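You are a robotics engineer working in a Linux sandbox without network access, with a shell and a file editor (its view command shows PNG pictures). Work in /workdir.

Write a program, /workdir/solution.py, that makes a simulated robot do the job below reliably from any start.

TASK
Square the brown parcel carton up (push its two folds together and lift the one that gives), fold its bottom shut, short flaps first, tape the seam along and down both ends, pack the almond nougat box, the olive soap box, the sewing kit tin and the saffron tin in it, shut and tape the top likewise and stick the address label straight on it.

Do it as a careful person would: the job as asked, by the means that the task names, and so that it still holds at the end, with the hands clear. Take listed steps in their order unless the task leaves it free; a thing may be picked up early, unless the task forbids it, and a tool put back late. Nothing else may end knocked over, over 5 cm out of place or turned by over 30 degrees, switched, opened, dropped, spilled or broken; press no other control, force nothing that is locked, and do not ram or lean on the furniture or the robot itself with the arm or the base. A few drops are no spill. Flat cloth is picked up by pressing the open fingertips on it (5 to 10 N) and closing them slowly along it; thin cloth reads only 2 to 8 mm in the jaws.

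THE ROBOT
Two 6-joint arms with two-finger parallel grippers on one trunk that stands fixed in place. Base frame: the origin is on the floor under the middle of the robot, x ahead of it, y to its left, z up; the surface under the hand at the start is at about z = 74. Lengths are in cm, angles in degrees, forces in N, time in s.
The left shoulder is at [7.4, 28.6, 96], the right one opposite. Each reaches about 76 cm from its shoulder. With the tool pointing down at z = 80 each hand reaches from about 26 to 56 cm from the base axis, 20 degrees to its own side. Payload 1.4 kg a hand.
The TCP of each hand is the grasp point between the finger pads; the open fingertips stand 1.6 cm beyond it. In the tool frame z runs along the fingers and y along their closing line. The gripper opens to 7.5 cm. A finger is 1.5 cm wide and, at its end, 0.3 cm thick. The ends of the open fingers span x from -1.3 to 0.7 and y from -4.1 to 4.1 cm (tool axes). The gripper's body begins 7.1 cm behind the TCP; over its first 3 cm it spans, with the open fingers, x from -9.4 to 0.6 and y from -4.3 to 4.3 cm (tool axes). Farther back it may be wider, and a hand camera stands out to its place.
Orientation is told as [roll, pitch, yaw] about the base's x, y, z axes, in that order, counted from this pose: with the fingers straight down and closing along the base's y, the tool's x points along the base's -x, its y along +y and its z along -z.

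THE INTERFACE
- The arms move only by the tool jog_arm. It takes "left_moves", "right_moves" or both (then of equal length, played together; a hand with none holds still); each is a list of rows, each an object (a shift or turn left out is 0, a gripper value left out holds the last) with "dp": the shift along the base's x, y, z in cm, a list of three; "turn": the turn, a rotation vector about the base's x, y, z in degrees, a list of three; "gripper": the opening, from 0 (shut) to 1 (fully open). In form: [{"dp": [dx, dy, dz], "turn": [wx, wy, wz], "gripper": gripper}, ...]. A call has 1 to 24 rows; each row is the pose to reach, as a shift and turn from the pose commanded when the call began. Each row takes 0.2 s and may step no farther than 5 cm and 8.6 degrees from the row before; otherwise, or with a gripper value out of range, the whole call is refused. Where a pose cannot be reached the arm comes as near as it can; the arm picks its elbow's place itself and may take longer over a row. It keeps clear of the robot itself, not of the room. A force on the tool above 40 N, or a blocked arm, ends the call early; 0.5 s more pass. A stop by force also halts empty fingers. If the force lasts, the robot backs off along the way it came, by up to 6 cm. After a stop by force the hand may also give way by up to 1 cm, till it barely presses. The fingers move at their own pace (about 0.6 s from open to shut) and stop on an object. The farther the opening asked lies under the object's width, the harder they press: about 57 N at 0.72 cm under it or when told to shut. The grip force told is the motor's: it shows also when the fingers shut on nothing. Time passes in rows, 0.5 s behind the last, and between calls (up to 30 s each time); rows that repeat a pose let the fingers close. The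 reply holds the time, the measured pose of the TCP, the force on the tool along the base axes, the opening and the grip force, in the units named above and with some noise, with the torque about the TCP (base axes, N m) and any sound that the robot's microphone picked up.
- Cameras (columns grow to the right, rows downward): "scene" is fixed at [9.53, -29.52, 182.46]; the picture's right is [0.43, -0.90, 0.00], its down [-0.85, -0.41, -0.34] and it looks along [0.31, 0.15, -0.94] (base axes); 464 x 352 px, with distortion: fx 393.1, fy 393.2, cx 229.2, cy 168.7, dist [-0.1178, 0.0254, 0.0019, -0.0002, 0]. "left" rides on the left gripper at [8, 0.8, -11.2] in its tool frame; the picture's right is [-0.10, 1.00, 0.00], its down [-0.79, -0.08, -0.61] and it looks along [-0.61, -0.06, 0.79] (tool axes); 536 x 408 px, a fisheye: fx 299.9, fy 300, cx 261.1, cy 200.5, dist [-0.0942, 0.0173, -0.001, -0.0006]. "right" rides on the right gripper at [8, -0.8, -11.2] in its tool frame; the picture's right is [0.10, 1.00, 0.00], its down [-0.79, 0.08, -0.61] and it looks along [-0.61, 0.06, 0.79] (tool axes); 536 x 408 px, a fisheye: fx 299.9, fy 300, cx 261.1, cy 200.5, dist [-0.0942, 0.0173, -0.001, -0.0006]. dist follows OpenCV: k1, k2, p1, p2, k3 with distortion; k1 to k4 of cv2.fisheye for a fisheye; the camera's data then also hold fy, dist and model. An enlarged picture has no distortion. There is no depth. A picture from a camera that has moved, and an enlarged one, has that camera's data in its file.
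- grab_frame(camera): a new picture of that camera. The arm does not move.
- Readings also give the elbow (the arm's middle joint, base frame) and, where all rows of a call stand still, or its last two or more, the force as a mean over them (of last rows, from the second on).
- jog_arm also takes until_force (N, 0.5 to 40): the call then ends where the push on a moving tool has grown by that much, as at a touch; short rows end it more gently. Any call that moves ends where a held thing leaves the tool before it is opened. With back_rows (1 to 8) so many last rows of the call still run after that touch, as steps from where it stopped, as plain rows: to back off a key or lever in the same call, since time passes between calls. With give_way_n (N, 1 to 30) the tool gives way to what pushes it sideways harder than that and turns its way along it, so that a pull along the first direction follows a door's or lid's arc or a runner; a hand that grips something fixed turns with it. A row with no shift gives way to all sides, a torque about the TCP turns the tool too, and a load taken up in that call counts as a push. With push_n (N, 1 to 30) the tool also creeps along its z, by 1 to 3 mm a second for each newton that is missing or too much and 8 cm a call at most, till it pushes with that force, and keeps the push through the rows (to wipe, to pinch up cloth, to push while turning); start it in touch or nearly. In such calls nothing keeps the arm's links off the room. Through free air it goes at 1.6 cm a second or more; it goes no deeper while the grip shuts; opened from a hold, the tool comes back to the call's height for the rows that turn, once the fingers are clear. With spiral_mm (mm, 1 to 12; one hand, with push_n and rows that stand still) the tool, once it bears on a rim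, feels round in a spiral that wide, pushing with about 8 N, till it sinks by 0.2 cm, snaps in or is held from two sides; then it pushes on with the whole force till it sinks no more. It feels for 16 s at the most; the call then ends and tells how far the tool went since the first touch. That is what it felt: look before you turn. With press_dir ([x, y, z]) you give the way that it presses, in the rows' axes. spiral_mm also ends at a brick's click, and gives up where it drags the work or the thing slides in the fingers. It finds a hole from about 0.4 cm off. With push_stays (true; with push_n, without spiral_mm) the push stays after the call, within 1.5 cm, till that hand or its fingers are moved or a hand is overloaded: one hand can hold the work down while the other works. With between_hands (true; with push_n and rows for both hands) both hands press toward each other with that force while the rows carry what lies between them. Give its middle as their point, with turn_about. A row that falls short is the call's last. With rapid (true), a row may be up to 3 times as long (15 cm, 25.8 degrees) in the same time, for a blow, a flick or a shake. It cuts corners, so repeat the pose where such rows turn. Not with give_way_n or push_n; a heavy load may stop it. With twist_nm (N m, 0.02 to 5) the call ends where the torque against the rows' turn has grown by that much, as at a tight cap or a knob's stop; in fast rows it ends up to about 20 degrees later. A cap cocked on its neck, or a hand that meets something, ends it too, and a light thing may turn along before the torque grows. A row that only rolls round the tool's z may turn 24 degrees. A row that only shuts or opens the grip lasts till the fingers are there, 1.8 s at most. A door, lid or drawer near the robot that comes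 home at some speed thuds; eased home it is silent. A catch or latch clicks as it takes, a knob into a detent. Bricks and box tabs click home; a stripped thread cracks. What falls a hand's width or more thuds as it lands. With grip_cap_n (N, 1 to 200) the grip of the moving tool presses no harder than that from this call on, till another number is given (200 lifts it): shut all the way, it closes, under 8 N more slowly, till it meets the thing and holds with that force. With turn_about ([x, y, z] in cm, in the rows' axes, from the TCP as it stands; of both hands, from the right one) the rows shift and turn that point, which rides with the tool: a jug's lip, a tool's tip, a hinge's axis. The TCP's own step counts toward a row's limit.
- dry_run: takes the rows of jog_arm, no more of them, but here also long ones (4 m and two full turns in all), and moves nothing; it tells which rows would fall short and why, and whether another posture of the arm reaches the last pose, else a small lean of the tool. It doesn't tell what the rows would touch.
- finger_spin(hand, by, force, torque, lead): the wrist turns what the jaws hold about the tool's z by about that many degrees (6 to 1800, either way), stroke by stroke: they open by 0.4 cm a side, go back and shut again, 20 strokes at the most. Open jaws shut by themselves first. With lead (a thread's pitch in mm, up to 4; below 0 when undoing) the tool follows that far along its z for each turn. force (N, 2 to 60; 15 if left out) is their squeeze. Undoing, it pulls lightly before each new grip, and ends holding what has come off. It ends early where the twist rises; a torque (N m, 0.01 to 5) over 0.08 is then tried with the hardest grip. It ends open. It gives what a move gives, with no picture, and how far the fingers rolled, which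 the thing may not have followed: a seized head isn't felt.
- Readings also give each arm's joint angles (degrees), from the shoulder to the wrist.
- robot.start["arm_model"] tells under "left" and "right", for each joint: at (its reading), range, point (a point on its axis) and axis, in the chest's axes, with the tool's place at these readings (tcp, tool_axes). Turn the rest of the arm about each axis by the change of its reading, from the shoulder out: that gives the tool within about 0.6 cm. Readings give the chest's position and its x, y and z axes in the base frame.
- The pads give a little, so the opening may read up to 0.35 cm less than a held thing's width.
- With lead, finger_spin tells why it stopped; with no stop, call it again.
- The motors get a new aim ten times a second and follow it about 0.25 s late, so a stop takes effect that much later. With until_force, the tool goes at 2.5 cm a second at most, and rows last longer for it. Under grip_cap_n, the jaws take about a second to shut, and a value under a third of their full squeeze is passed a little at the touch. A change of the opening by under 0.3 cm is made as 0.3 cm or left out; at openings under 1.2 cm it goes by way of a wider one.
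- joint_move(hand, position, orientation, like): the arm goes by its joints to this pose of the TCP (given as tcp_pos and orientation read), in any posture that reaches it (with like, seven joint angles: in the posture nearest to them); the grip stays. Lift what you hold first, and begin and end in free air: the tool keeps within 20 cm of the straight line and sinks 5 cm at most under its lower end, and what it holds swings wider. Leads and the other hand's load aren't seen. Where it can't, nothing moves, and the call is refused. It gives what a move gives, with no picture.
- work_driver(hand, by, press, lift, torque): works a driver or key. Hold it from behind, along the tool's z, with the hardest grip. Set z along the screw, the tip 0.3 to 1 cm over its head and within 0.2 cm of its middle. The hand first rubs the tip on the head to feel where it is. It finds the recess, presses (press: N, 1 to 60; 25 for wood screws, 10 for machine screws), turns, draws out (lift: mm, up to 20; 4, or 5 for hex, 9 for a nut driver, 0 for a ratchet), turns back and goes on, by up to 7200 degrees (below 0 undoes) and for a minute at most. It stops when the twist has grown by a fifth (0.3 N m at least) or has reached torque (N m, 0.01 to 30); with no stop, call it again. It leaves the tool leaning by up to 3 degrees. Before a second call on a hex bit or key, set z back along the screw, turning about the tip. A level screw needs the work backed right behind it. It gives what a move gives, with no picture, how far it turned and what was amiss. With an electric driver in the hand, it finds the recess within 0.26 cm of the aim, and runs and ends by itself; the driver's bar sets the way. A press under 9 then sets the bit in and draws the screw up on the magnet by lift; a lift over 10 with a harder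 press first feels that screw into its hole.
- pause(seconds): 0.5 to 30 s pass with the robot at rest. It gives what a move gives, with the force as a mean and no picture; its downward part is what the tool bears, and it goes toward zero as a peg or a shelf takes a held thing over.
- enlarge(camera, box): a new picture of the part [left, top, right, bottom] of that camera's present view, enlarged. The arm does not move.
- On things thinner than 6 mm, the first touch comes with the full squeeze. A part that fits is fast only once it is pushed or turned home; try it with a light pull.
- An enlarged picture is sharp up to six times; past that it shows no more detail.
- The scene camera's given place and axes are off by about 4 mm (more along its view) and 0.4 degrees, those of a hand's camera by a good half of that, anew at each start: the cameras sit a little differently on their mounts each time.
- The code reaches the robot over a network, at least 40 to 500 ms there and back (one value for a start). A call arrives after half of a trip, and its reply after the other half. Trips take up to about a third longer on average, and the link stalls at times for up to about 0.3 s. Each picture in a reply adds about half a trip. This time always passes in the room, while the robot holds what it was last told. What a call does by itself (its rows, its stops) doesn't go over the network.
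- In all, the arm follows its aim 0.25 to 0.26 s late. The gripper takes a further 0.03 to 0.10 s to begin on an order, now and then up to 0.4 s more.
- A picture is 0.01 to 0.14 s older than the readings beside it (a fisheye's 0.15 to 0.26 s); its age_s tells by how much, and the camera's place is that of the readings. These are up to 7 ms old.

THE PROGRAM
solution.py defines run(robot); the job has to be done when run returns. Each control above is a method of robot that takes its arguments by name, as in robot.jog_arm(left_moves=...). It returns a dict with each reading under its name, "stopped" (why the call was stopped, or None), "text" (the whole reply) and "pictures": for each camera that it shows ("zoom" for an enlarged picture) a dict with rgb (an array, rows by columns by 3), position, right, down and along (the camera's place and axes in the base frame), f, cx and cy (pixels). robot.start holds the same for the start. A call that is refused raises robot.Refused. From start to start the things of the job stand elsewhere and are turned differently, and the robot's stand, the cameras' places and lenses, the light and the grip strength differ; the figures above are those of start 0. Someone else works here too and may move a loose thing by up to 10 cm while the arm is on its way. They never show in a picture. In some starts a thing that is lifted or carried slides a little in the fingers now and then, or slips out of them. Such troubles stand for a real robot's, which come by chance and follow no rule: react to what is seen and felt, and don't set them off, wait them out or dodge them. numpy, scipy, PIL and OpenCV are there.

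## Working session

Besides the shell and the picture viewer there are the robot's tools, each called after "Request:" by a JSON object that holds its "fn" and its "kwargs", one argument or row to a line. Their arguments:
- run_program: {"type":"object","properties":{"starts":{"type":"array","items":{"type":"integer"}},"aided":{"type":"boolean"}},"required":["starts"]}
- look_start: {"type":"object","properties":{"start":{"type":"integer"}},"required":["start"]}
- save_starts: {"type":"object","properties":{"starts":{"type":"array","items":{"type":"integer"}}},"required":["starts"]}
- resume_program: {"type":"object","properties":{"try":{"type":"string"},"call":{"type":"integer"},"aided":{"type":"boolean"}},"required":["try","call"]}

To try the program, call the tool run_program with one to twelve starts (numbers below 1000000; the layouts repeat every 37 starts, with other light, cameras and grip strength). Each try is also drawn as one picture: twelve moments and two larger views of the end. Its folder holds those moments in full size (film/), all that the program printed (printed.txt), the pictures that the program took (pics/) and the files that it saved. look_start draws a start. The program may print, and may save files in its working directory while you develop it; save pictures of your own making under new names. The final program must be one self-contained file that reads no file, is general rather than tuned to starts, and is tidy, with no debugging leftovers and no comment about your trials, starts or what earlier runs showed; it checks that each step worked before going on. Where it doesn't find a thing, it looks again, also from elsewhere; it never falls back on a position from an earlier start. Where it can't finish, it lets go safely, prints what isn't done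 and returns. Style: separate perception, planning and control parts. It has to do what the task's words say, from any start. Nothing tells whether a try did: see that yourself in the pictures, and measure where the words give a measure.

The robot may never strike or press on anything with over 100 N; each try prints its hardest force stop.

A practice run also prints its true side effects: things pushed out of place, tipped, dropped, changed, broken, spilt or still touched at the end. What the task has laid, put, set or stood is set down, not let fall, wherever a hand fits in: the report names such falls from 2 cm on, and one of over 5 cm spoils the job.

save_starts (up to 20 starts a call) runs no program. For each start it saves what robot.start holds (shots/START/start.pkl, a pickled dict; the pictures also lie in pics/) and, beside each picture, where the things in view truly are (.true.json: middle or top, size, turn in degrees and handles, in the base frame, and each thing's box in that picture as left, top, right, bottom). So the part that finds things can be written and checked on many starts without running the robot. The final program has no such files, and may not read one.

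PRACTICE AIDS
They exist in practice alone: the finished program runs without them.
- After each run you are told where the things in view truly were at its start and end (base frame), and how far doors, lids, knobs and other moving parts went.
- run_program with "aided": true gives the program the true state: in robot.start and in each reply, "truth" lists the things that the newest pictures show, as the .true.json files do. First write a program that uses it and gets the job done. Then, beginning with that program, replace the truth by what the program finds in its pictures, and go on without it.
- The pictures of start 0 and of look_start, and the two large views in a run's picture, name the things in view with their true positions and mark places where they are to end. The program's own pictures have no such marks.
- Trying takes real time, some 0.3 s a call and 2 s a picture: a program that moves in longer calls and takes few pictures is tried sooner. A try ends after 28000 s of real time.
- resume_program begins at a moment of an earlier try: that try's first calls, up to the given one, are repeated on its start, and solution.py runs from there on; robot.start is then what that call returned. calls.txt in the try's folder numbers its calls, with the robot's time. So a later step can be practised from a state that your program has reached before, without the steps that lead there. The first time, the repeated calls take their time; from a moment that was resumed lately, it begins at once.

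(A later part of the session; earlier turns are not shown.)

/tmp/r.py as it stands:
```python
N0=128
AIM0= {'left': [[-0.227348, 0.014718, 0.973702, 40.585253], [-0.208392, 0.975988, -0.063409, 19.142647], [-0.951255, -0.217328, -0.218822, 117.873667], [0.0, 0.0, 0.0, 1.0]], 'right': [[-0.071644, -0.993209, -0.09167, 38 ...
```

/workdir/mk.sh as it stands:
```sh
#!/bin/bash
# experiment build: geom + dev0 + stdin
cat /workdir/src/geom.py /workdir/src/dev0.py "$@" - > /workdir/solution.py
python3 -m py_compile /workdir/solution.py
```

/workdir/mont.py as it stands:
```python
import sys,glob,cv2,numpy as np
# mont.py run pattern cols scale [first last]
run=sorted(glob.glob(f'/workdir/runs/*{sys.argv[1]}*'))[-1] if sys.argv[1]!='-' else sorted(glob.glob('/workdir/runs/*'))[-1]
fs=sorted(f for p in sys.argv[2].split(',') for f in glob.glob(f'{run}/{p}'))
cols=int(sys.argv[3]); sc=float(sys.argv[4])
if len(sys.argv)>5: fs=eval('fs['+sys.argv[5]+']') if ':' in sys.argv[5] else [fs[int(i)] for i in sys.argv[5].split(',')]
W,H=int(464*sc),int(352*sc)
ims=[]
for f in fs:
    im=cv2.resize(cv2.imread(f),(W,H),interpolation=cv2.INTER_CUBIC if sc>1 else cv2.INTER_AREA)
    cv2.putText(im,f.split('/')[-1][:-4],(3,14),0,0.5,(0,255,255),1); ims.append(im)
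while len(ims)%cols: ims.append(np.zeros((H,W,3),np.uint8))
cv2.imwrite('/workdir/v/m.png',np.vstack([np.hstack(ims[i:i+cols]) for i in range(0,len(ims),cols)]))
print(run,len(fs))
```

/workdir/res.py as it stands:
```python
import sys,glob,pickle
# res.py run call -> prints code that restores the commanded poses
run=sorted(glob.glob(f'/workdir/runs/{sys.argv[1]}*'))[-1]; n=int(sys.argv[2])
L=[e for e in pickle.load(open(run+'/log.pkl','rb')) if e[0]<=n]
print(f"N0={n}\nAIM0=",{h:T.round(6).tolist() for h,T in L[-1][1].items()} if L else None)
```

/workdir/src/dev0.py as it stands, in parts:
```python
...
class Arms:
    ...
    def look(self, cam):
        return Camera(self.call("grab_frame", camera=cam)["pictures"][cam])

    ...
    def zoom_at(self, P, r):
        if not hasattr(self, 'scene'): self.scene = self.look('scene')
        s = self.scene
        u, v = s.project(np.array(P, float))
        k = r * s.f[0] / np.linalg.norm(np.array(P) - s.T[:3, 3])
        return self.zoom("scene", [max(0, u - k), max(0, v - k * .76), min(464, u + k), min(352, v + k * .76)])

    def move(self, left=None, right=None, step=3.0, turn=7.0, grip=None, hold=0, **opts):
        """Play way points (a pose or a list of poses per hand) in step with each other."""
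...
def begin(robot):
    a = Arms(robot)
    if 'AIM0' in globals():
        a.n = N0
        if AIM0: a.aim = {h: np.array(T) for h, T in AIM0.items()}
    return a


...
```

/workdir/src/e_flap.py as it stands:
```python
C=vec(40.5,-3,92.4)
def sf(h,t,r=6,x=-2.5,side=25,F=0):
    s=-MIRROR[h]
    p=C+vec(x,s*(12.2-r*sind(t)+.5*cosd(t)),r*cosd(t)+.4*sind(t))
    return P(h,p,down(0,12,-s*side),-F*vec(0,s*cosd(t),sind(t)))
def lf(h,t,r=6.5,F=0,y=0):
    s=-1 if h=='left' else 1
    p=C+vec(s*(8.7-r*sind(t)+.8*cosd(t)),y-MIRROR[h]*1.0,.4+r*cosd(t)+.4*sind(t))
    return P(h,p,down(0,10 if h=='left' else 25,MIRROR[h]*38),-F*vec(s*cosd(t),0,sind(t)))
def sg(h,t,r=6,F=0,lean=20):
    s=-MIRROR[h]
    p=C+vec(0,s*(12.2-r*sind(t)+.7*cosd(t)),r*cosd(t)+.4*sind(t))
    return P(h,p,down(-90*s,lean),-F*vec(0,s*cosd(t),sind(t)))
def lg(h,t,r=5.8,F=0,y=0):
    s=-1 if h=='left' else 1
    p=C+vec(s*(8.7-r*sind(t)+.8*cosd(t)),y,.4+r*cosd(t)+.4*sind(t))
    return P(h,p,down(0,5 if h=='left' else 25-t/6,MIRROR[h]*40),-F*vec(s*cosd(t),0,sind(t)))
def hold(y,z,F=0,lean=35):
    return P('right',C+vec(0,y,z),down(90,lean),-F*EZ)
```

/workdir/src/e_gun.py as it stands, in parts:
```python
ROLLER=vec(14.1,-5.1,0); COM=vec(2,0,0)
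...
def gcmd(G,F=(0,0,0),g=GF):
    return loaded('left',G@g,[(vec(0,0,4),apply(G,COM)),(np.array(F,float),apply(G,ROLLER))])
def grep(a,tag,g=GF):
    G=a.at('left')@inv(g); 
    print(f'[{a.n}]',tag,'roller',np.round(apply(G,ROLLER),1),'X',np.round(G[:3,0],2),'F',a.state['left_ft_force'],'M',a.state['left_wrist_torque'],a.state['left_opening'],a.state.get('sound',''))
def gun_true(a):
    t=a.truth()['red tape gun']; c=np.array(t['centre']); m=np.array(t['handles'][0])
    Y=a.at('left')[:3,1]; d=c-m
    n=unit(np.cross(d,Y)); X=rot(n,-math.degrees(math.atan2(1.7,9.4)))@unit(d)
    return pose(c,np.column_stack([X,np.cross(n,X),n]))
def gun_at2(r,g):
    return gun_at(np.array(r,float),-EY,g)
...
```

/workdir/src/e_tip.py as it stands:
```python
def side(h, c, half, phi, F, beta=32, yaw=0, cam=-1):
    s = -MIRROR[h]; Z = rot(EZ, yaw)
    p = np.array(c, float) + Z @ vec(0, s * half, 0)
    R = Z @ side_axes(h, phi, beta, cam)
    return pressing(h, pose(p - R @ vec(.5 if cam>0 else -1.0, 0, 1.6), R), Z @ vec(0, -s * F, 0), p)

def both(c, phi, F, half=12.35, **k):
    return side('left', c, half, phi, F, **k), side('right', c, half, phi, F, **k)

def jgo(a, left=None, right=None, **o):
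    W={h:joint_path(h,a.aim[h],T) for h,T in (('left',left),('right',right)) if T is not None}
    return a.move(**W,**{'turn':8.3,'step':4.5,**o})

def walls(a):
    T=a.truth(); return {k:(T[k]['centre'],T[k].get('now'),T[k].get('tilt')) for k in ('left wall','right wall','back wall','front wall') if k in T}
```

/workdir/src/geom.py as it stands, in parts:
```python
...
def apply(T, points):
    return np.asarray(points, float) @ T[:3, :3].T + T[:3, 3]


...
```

Request:
{"fn": "resume_program", "kwargs": {
  "try": "058_start7",
  "call": 128,
  "aided": true
}}

```text
start 7: the program ran to its end; ended at 348 s after 17 calls; force stops 0; side effects: parcel back bottom is still touched; parcel front bottom is still touched; parcel gun is still touched; picture: runs/060_start7/film.png
truly, at the start (base frame, cm): brown parcel carton middle [46.0, 4.5, 74.2], turned -90.0 degrees; almond nougat box middle [60.4, -43.7, 75.3], turned -1.0 degrees; brown parcel carton inside top [41.5, 4.5, 82.8], turned -90.0 degrees; olive soap box middle [39.0, -31.2, 75.7], turned -88.0 degrees; sewing kit tin middle [51.2, -30.5, 75.2], turned -71.0 degrees; saffron tin middle [36.4, -46.7, 75.2], turned -98.0 degrees; address label middle [50.5, 42.5, 81.5], turned -90.0 degrees; drawer front panel middle [38.3, -70.0, 77.6], turned -90.0 degrees; softener insert middle [42.5, -53.6, 75.9], turned -87.0 degrees; label feeder middle [53.1, 42.5, 77.7], turned -90.0 degrees; liquid detergent gate middle [55.0, -54.0, 76.8], turned -85.0 degrees; red tape gun middle [49.4, 26.5, 76.9], turned 0.0 degrees; soap drawer body middle [54.6, -70.0, 76.4], turned -90.0 degrees; bleach insert middle [41.5, -85.9, 75.9], turned -94.0 degrees; brown parcel carton left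 bottom flap middle [37.0, 8.0, 74.9], turned to 0.0 degrees (shut 90.0, open 0.0); brown parcel carton left wall middle [46.0, 8.0, 74.9], turned to 2.0 degrees (shut 90.0, open 0.0)
truly, at the end (base frame, cm): brown parcel carton middle [31.8, -2.8, 87.6], turned -92.0 degrees; almond nougat box middle [60.4, -43.7, 75.3], turned -1.0 degrees; brown parcel carton inside top [40.4, -3.1, 92.1], turned -92.0 degrees; olive soap box middle [39.0, -31.2, 75.7], turned -88.0 degrees; sewing kit tin middle [51.2, -30.5, 75.2], turned -71.0 degrees; saffron tin middle [36.4, -46.7, 75.2], turned -98.0 degrees; address label middle [50.5, 42.5, 81.5], turned -90.0 degrees; brown parcel carton right bottom flap middle [40.3, -11.3, 91.6], turned to 99.6 degrees (shut 90.0, open 0.0); brown parcel carton right wall middle [40.0, -15.6, 87.6], turned to 88.0 degrees (shut 90.0, open 0.0); brown parcel carton back bottom flap middle [44.8, -3.8, 92.7], turned to 90.5 degrees (shut 90.0, open 0.0); brown parcel carton front bottom flap middle [36.1, -3.0, 92.7], turned to 90.5 degrees (shut 90.0, open 0.0); brown parcel carton back wall middle [49.1, -4.0, 87.6], turned to 92.0 degrees (shut 90.0, open 0.0); red tape gun middle [40.3, 24.9, 99.6], turned -91.0 degrees; brown parcel carton left bottom flap middle [40.5, 4.5, 91.7], turned to 98.8 degrees (shut 90.0, open 0.0); brown parcel carton right top flap middle [40.0, -15.6, 78.7], turned to -0.1 degrees (shut 90.0, open 0.0); brown parcel carton front top flap middle [31.8, -2.8, 78.3], turned to 0.5 degrees (shut 90.0, open 0.0)
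truly, parts that move: brown parcel carton left bottom flap turns from 90 (shut) to 0 (open) degrees: 0 at the start, 0 to 98.8 on the way, 98.8 at the end; brown parcel carton left wall turns from 90 (shut) to 0 (open) degrees: 2 at the start, 2 to 2 on the way, 2 at the end; brown parcel carton right bottom flap turns from 90 (shut) to 0 (open) degrees: 99.6 at the start, 99.6 to 99.6 on the way, 99.6 at the end; brown parcel carton right wall turns from 90 (shut) to 0 (open) degrees: 88 at the start, 88 to 88 on the way, 88 at the end; brown parcel carton back bottom flap turns from 90 (shut) to 0 (open) degrees: 90.5 at the start, 90.5 to 90.5 on the way, 90.5 at the end; brown parcel carton front bottom flap turns from 90 (shut) to 0 (open) degrees: 90.5 at the start, 90.5 to 90.5 on the way, 90.5 at the end; brown parcel carton back wall turns from 90 (shut) to 0 (open) degrees: 92 at the start, 92 to 92 on the way, 92 at the end; brown parcel carton right top flap turns from 90 (shut) to 0 (open) degrees: -0.1 at the start, -0.1 to -0.1 on the way, -0.1 at the end
  true roller [40.5 10.1 86.1] [-0.   -0.08 -1.  ]
[131] wall roller [40.6  8.8 86.2] X [ 0.01 -0.11 -0.99] F [0.3, 3.5, -4.8] M [0.83, -0.05, -0.06] 2.19 
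  true roller [40.6 10.1 88.8] [ 0.01 -0.08 -1.  ]
[133] up roller [40.5  8.8 88.8] X [ 0.01 -0.11 -0.99] F [0.1, 4.3, -5.2] M [0.81, -0.09, -0.03] 2.19 
  true roller [40.4 13.6 89.8] [ 0.   -0.05 -1.  ]
[135] off roller [40.3 12.9 89.7] X [-0.01 -0.07 -1.  ] F [-2.2, -0.4, -9.1] M [-0.05, -0.09, 0.02] 2.19 
  true roller [40.4 10.3 86.1] [-0.   -0.53 -0.85]
[140] wall roller [40.1  9.5 86.1] X [-0.   -0.52 -0.86] F [1.4, 4.2, -2.8] M [0.83, 0.02, -0.01] 2.19 
  true roller [40.1 10.3 88.4] [-0.01 -0.53 -0.85]
[142] up roller [40.   9.5 88.4] X [-0.01 -0.52 -0.86] F [0.9, 0.9, -5.3] M [0.88, -0.05, 0.07] 2.19 
  true roller [40.2 13.2 90.2] [-0.01 -0.52 -0.86]
[144] off roller [40.3 13.  89.9] X [-0.   -0.5  -0.87] F [-0.9, -1.1, -5.3] M [0.23, -0.02, 0.07] 2.19
```

```bash
cd /workdir && python3 mont.py - 'pics/*zoom.png' 2 1.4
```

```text
/workdir/runs/060_start7 2
```

View /workdir/v/m.png

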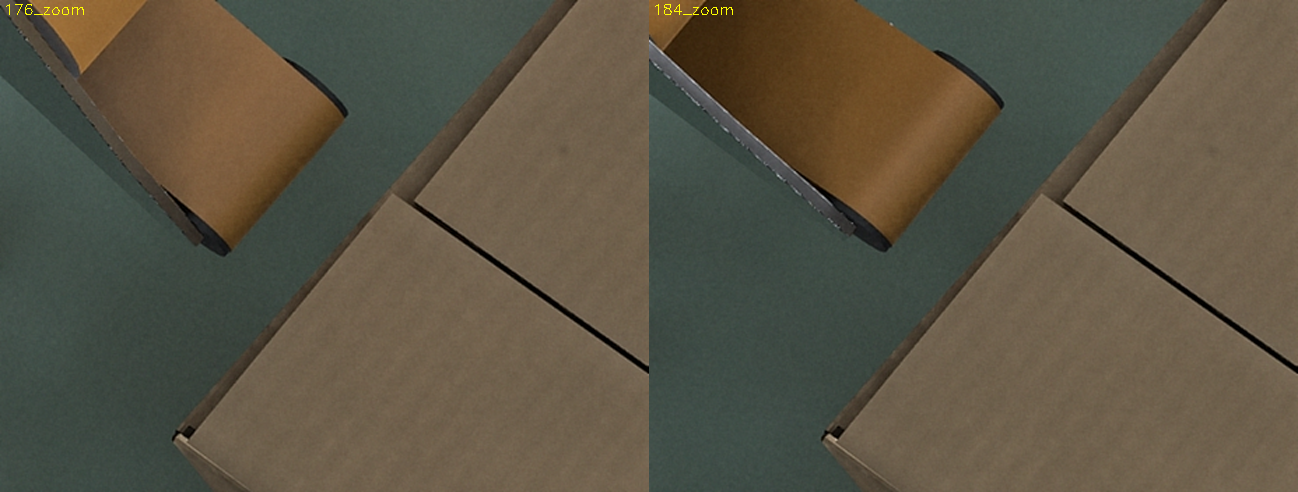

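```bash
cd /workdir && python3 res.py 058 128 > /tmp/r.py; ./mk.sh src/e_tip.py src/e_flap.py src/e_gun.py /tmp/r.py <<'EOF'
def run(robot):
    a=begin(robot); g=g57
    def st(tag):
        a.look('scene'); 
        try: G=gun_true(a); print('  true roller',np.round(apply(G,ROLLER),1),np.round(G[:3,0],2))
        except KeyError: pass
        grep(a,tag,g)
    cmd=lambda r,ga,F=(0,0,0): gcmd(gun_at2(r,ga),F,g)
    for ga,F in ((-4,7),(-35,8),(-65,8)):
        a.move(left=cmd((40.3,13,87),ga),hold=0)
        a.move(left=cmd((40.3,10.25,87),ga,(0,-F,0)),step=1,hold=3); st('wall')
        a.move(left=cmd((40.3,10.25,89.5),ga,(0,-F,0)),step=.7,hold=1); st('up')
        a.move(left=cmd((40.3,12.5,91),ga),step=1,hold=1); a.zoom_at((40,11,89),9)
EOF
```

```text
(no output)
```

Request:
{"fn": "resume_program", "kwargs": {
  "try": "058_start7",
  "call": 128,
  "aided": true
}}

```text
start 7: the program ran to its end; ended at 362 s after 22 calls; force stops 0; side effects: parcel back bottom is still touched; parcel front bottom is still touched; parcel gun is still touched; picture: runs/061_start7/film.png
truly, at the start (base frame, cm): brown parcel carton middle [46.0, 4.5, 74.2], turned -90.0 degrees; almond nougat box middle [60.4, -43.7, 75.3], turned -1.0 degrees; brown parcel carton inside top [41.5, 4.5, 82.8], turned -90.0 degrees; olive soap box middle [39.0, -31.2, 75.7], turned -88.0 degrees; sewing kit tin middle [51.2, -30.5, 75.2], turned -71.0 degrees; saffron tin middle [36.4, -46.7, 75.2], turned -98.0 degrees; address label middle [50.5, 42.5, 81.5], turned -90.0 degrees; drawer front panel middle [38.3, -70.0, 77.6], turned -90.0 degrees; softener insert middle [42.5, -53.6, 75.9], turned -87.0 degrees; label feeder middle [53.1, 42.5, 77.7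], turned -90.0 degrees; liquid detergent gate middle [55.0, -54.0, 76.8], turned -85.0 degrees; red tape gun middle [49.4, 26.5, 76.9], turned 0.0 degrees; soap drawer body middle [54.6, -70.0, 76.4], turned -90.0 degrees; bleach insert middle [41.5, -85.9, 75.9], turned -94.0 degrees; brown parcel carton left bottom flap middle [37.0, 8.0, 74.9], turned to 0.0 degrees (shut 90.0, open 0.0); brown parcel carton left wall middle [46.0, 8.0, 74.9], turned to 2.0 degrees (shut 90.0, open 0.0)
truly, at the end (base frame, cm): brown parcel carton middle [32.1, -8.5, 87.6], turned -93.0 degrees; almond nougat box middle [60.4, -43.7, 75.3], turned -1.0 degrees; brown parcel carton inside top [40.7, -9.0, 92.1], turned -93.0 degrees; olive soap box middle [39.0, -31.2, 75.7], turned -88.0 degrees; sewing kit tin middle [51.2, -30.5, 75.2], turned -71.0 degrees; saffron tin middle [36.4, -46.7, 75.2], turned -98.0 degrees; address label middle [50.5, 42.5, 81.5], turned -90.0 degrees; brown parcel carton back bottom flap middle [45.1, -9.9, 93.4], turned to 80.4 degrees (shut 90.0, open 0.0); brown parcel carton front bottom flap middle [36.3, -8.7, 93.2], turned to 83.1 degrees (shut 90.0, open 0.0); brown parcel carton right bottom flap middle [40.4, -17.2, 91.6], turned to 99.4 degrees (shut 90.0, open 0.0); brown parcel carton left bottom flap middle [41.0, -1.4, 91.7], turned to 98.6 degrees (shut 90.0, open 0.0); brown parcel carton back wall middle [49.3, -10.1, 87.6], turned to 92.3 degrees (shut 90.0, open 0.0); brown parcel carton right wall middle [40.0, -21.5, 87.6], turned to 87.7 degrees (shut 90.0, open 0.0); red tape gun middle [42.6, 26.4, 95.5], turned -84.0 degrees; brown parcel carton left wall middle [41.4, 2.9, 87.6], turned to 87.7 degrees (shut 90.0,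 open 0.0); brown parcel carton front top flap middle [32.1, -8.5, 78.3], turned to 0.6 degrees (shut 90.0, open 0.0)
truly, parts that move: brown parcel carton left bottom flap turns from 90 (shut) to 0 (open) degrees: 0 at the start, 0 to 98.8 on the way, 98.6 at the end; brown parcel carton left wall turns from 90 (shut) to 0 (open) degrees: 2 at the start, 2 to 87.7 on the way, 87.7 at the end; brown parcel carton right bottom flap turns from 90 (shut) to 0 (open) degrees: 99.6 at the start, 99.4 to 99.6 on the way, 99.4 at the end; brown parcel carton right wall turns from 90 (shut) to 0 (open) degrees: 88 at the start, 87.7 to 88 on the way, 87.7 at the end; brown parcel carton back bottom flap turns from 90 (shut) to 0 (open) degrees: 90.5 at the start, 80.4 to 90.5 on the way, 80.4 at the end; brown parcel carton front bottom flap turns from 90 (shut) to 0 (open) degrees: 90.5 at the start, 83.1 to 90.5 on the way, 83.1 at the end; brown parcel carton back wall turns from 90 (shut) to 0 (open) degrees: 92 at the start, 92 to 92.3 on the way, 92.3 at the end; brown parcel carton right top flap turns from 90 (shut) to 0 (open) degrees: -0.1 at the start, -0.1 to -0.1 on the way, -0.1 at the end
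  stopped: 130 stopped in row 13 (left hand): the arm was blocked; the commanded pose is now the measured one
  true roller [37.8 12.4 84.9] [-0.07 -0.01 -1.  ]
[131] wall roller [37.2 11.6 84.7] X [-0.08 -0.02 -1.  ] F [0.7, -0.7, -2.6] M [-0.03, -0.08, 0.0] 2.19 
  true roller [43.5 -3.6 97.9] [ 0.1  -0.4  -0.91]
[133] up roller [43.  -5.  98.6] X [ 0.09 -0.42 -0.9 ] F [-0.6, 1.5, -5.4] M [0.27, 0.14, 0.05] 2.19 
  true roller [39.   1.6 95.8] [-0.03 -0.79 -0.61]
[139] wall roller [38.1  0.5 96. ] X [-0.05 -0.78 -0.62] F [1.7, 0.1, -2.7] M [0.45, -0.1, 0.11] 2.19 
  true roller [38.1  1.2 97.4] [-0.06 -0.79 -0.6 ]
[141] up roller [37.4  0.2 97.7] X [-0.08 -0.78 -0.62] F [0.1, 0.4, -4.4] M [0.44, -0.08, 0.03] 2.19 
  true roller [38.9  5.8 95.4] [-0.04 -0.99 -0.17]
[146] wall roller [37.5  4.6 95.3] X [-0.07 -0.98 -0.2 ] F [0.4, 0.3, -4.0] M [0.59, 0.01, 0.01] 2.19 
  true roller [38.8  5.6 97.6] [-0.04 -0.98 -0.18]
[148] up roller [37.4  4.5 97.8] X [-0.07 -0.98 -0.2 ] F [-0.7, -0.1, -0.9] M [0.53, 0.06, 0.09] 2.19
```

```bash
cd /workdir && python3 mont.py - 'pics/*zoom.png' 3 1.1
```

```text
/workdir/runs/061_start7 3
```

View /workdir/v/m.png

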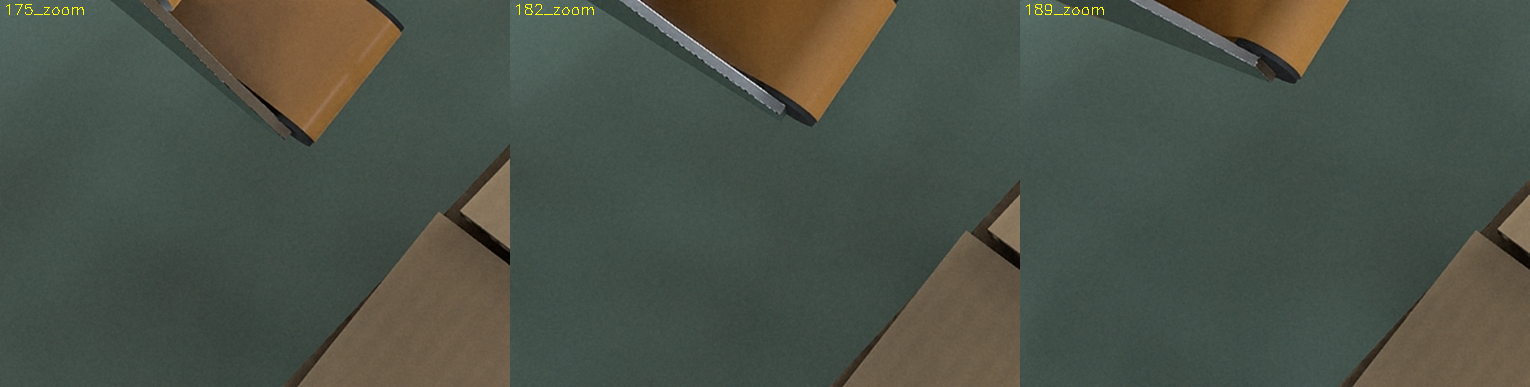

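```bash
cd /workdir; ls; ls runs | tail -8
```

```text
__pycache__
mk.sh
mont.py
pics
res.py
runs
shots
solution.py
src
start0
v
054_start7
055_start7
056_start7
057_start7
058_start7
059_start7
060_start7
061_start7
```

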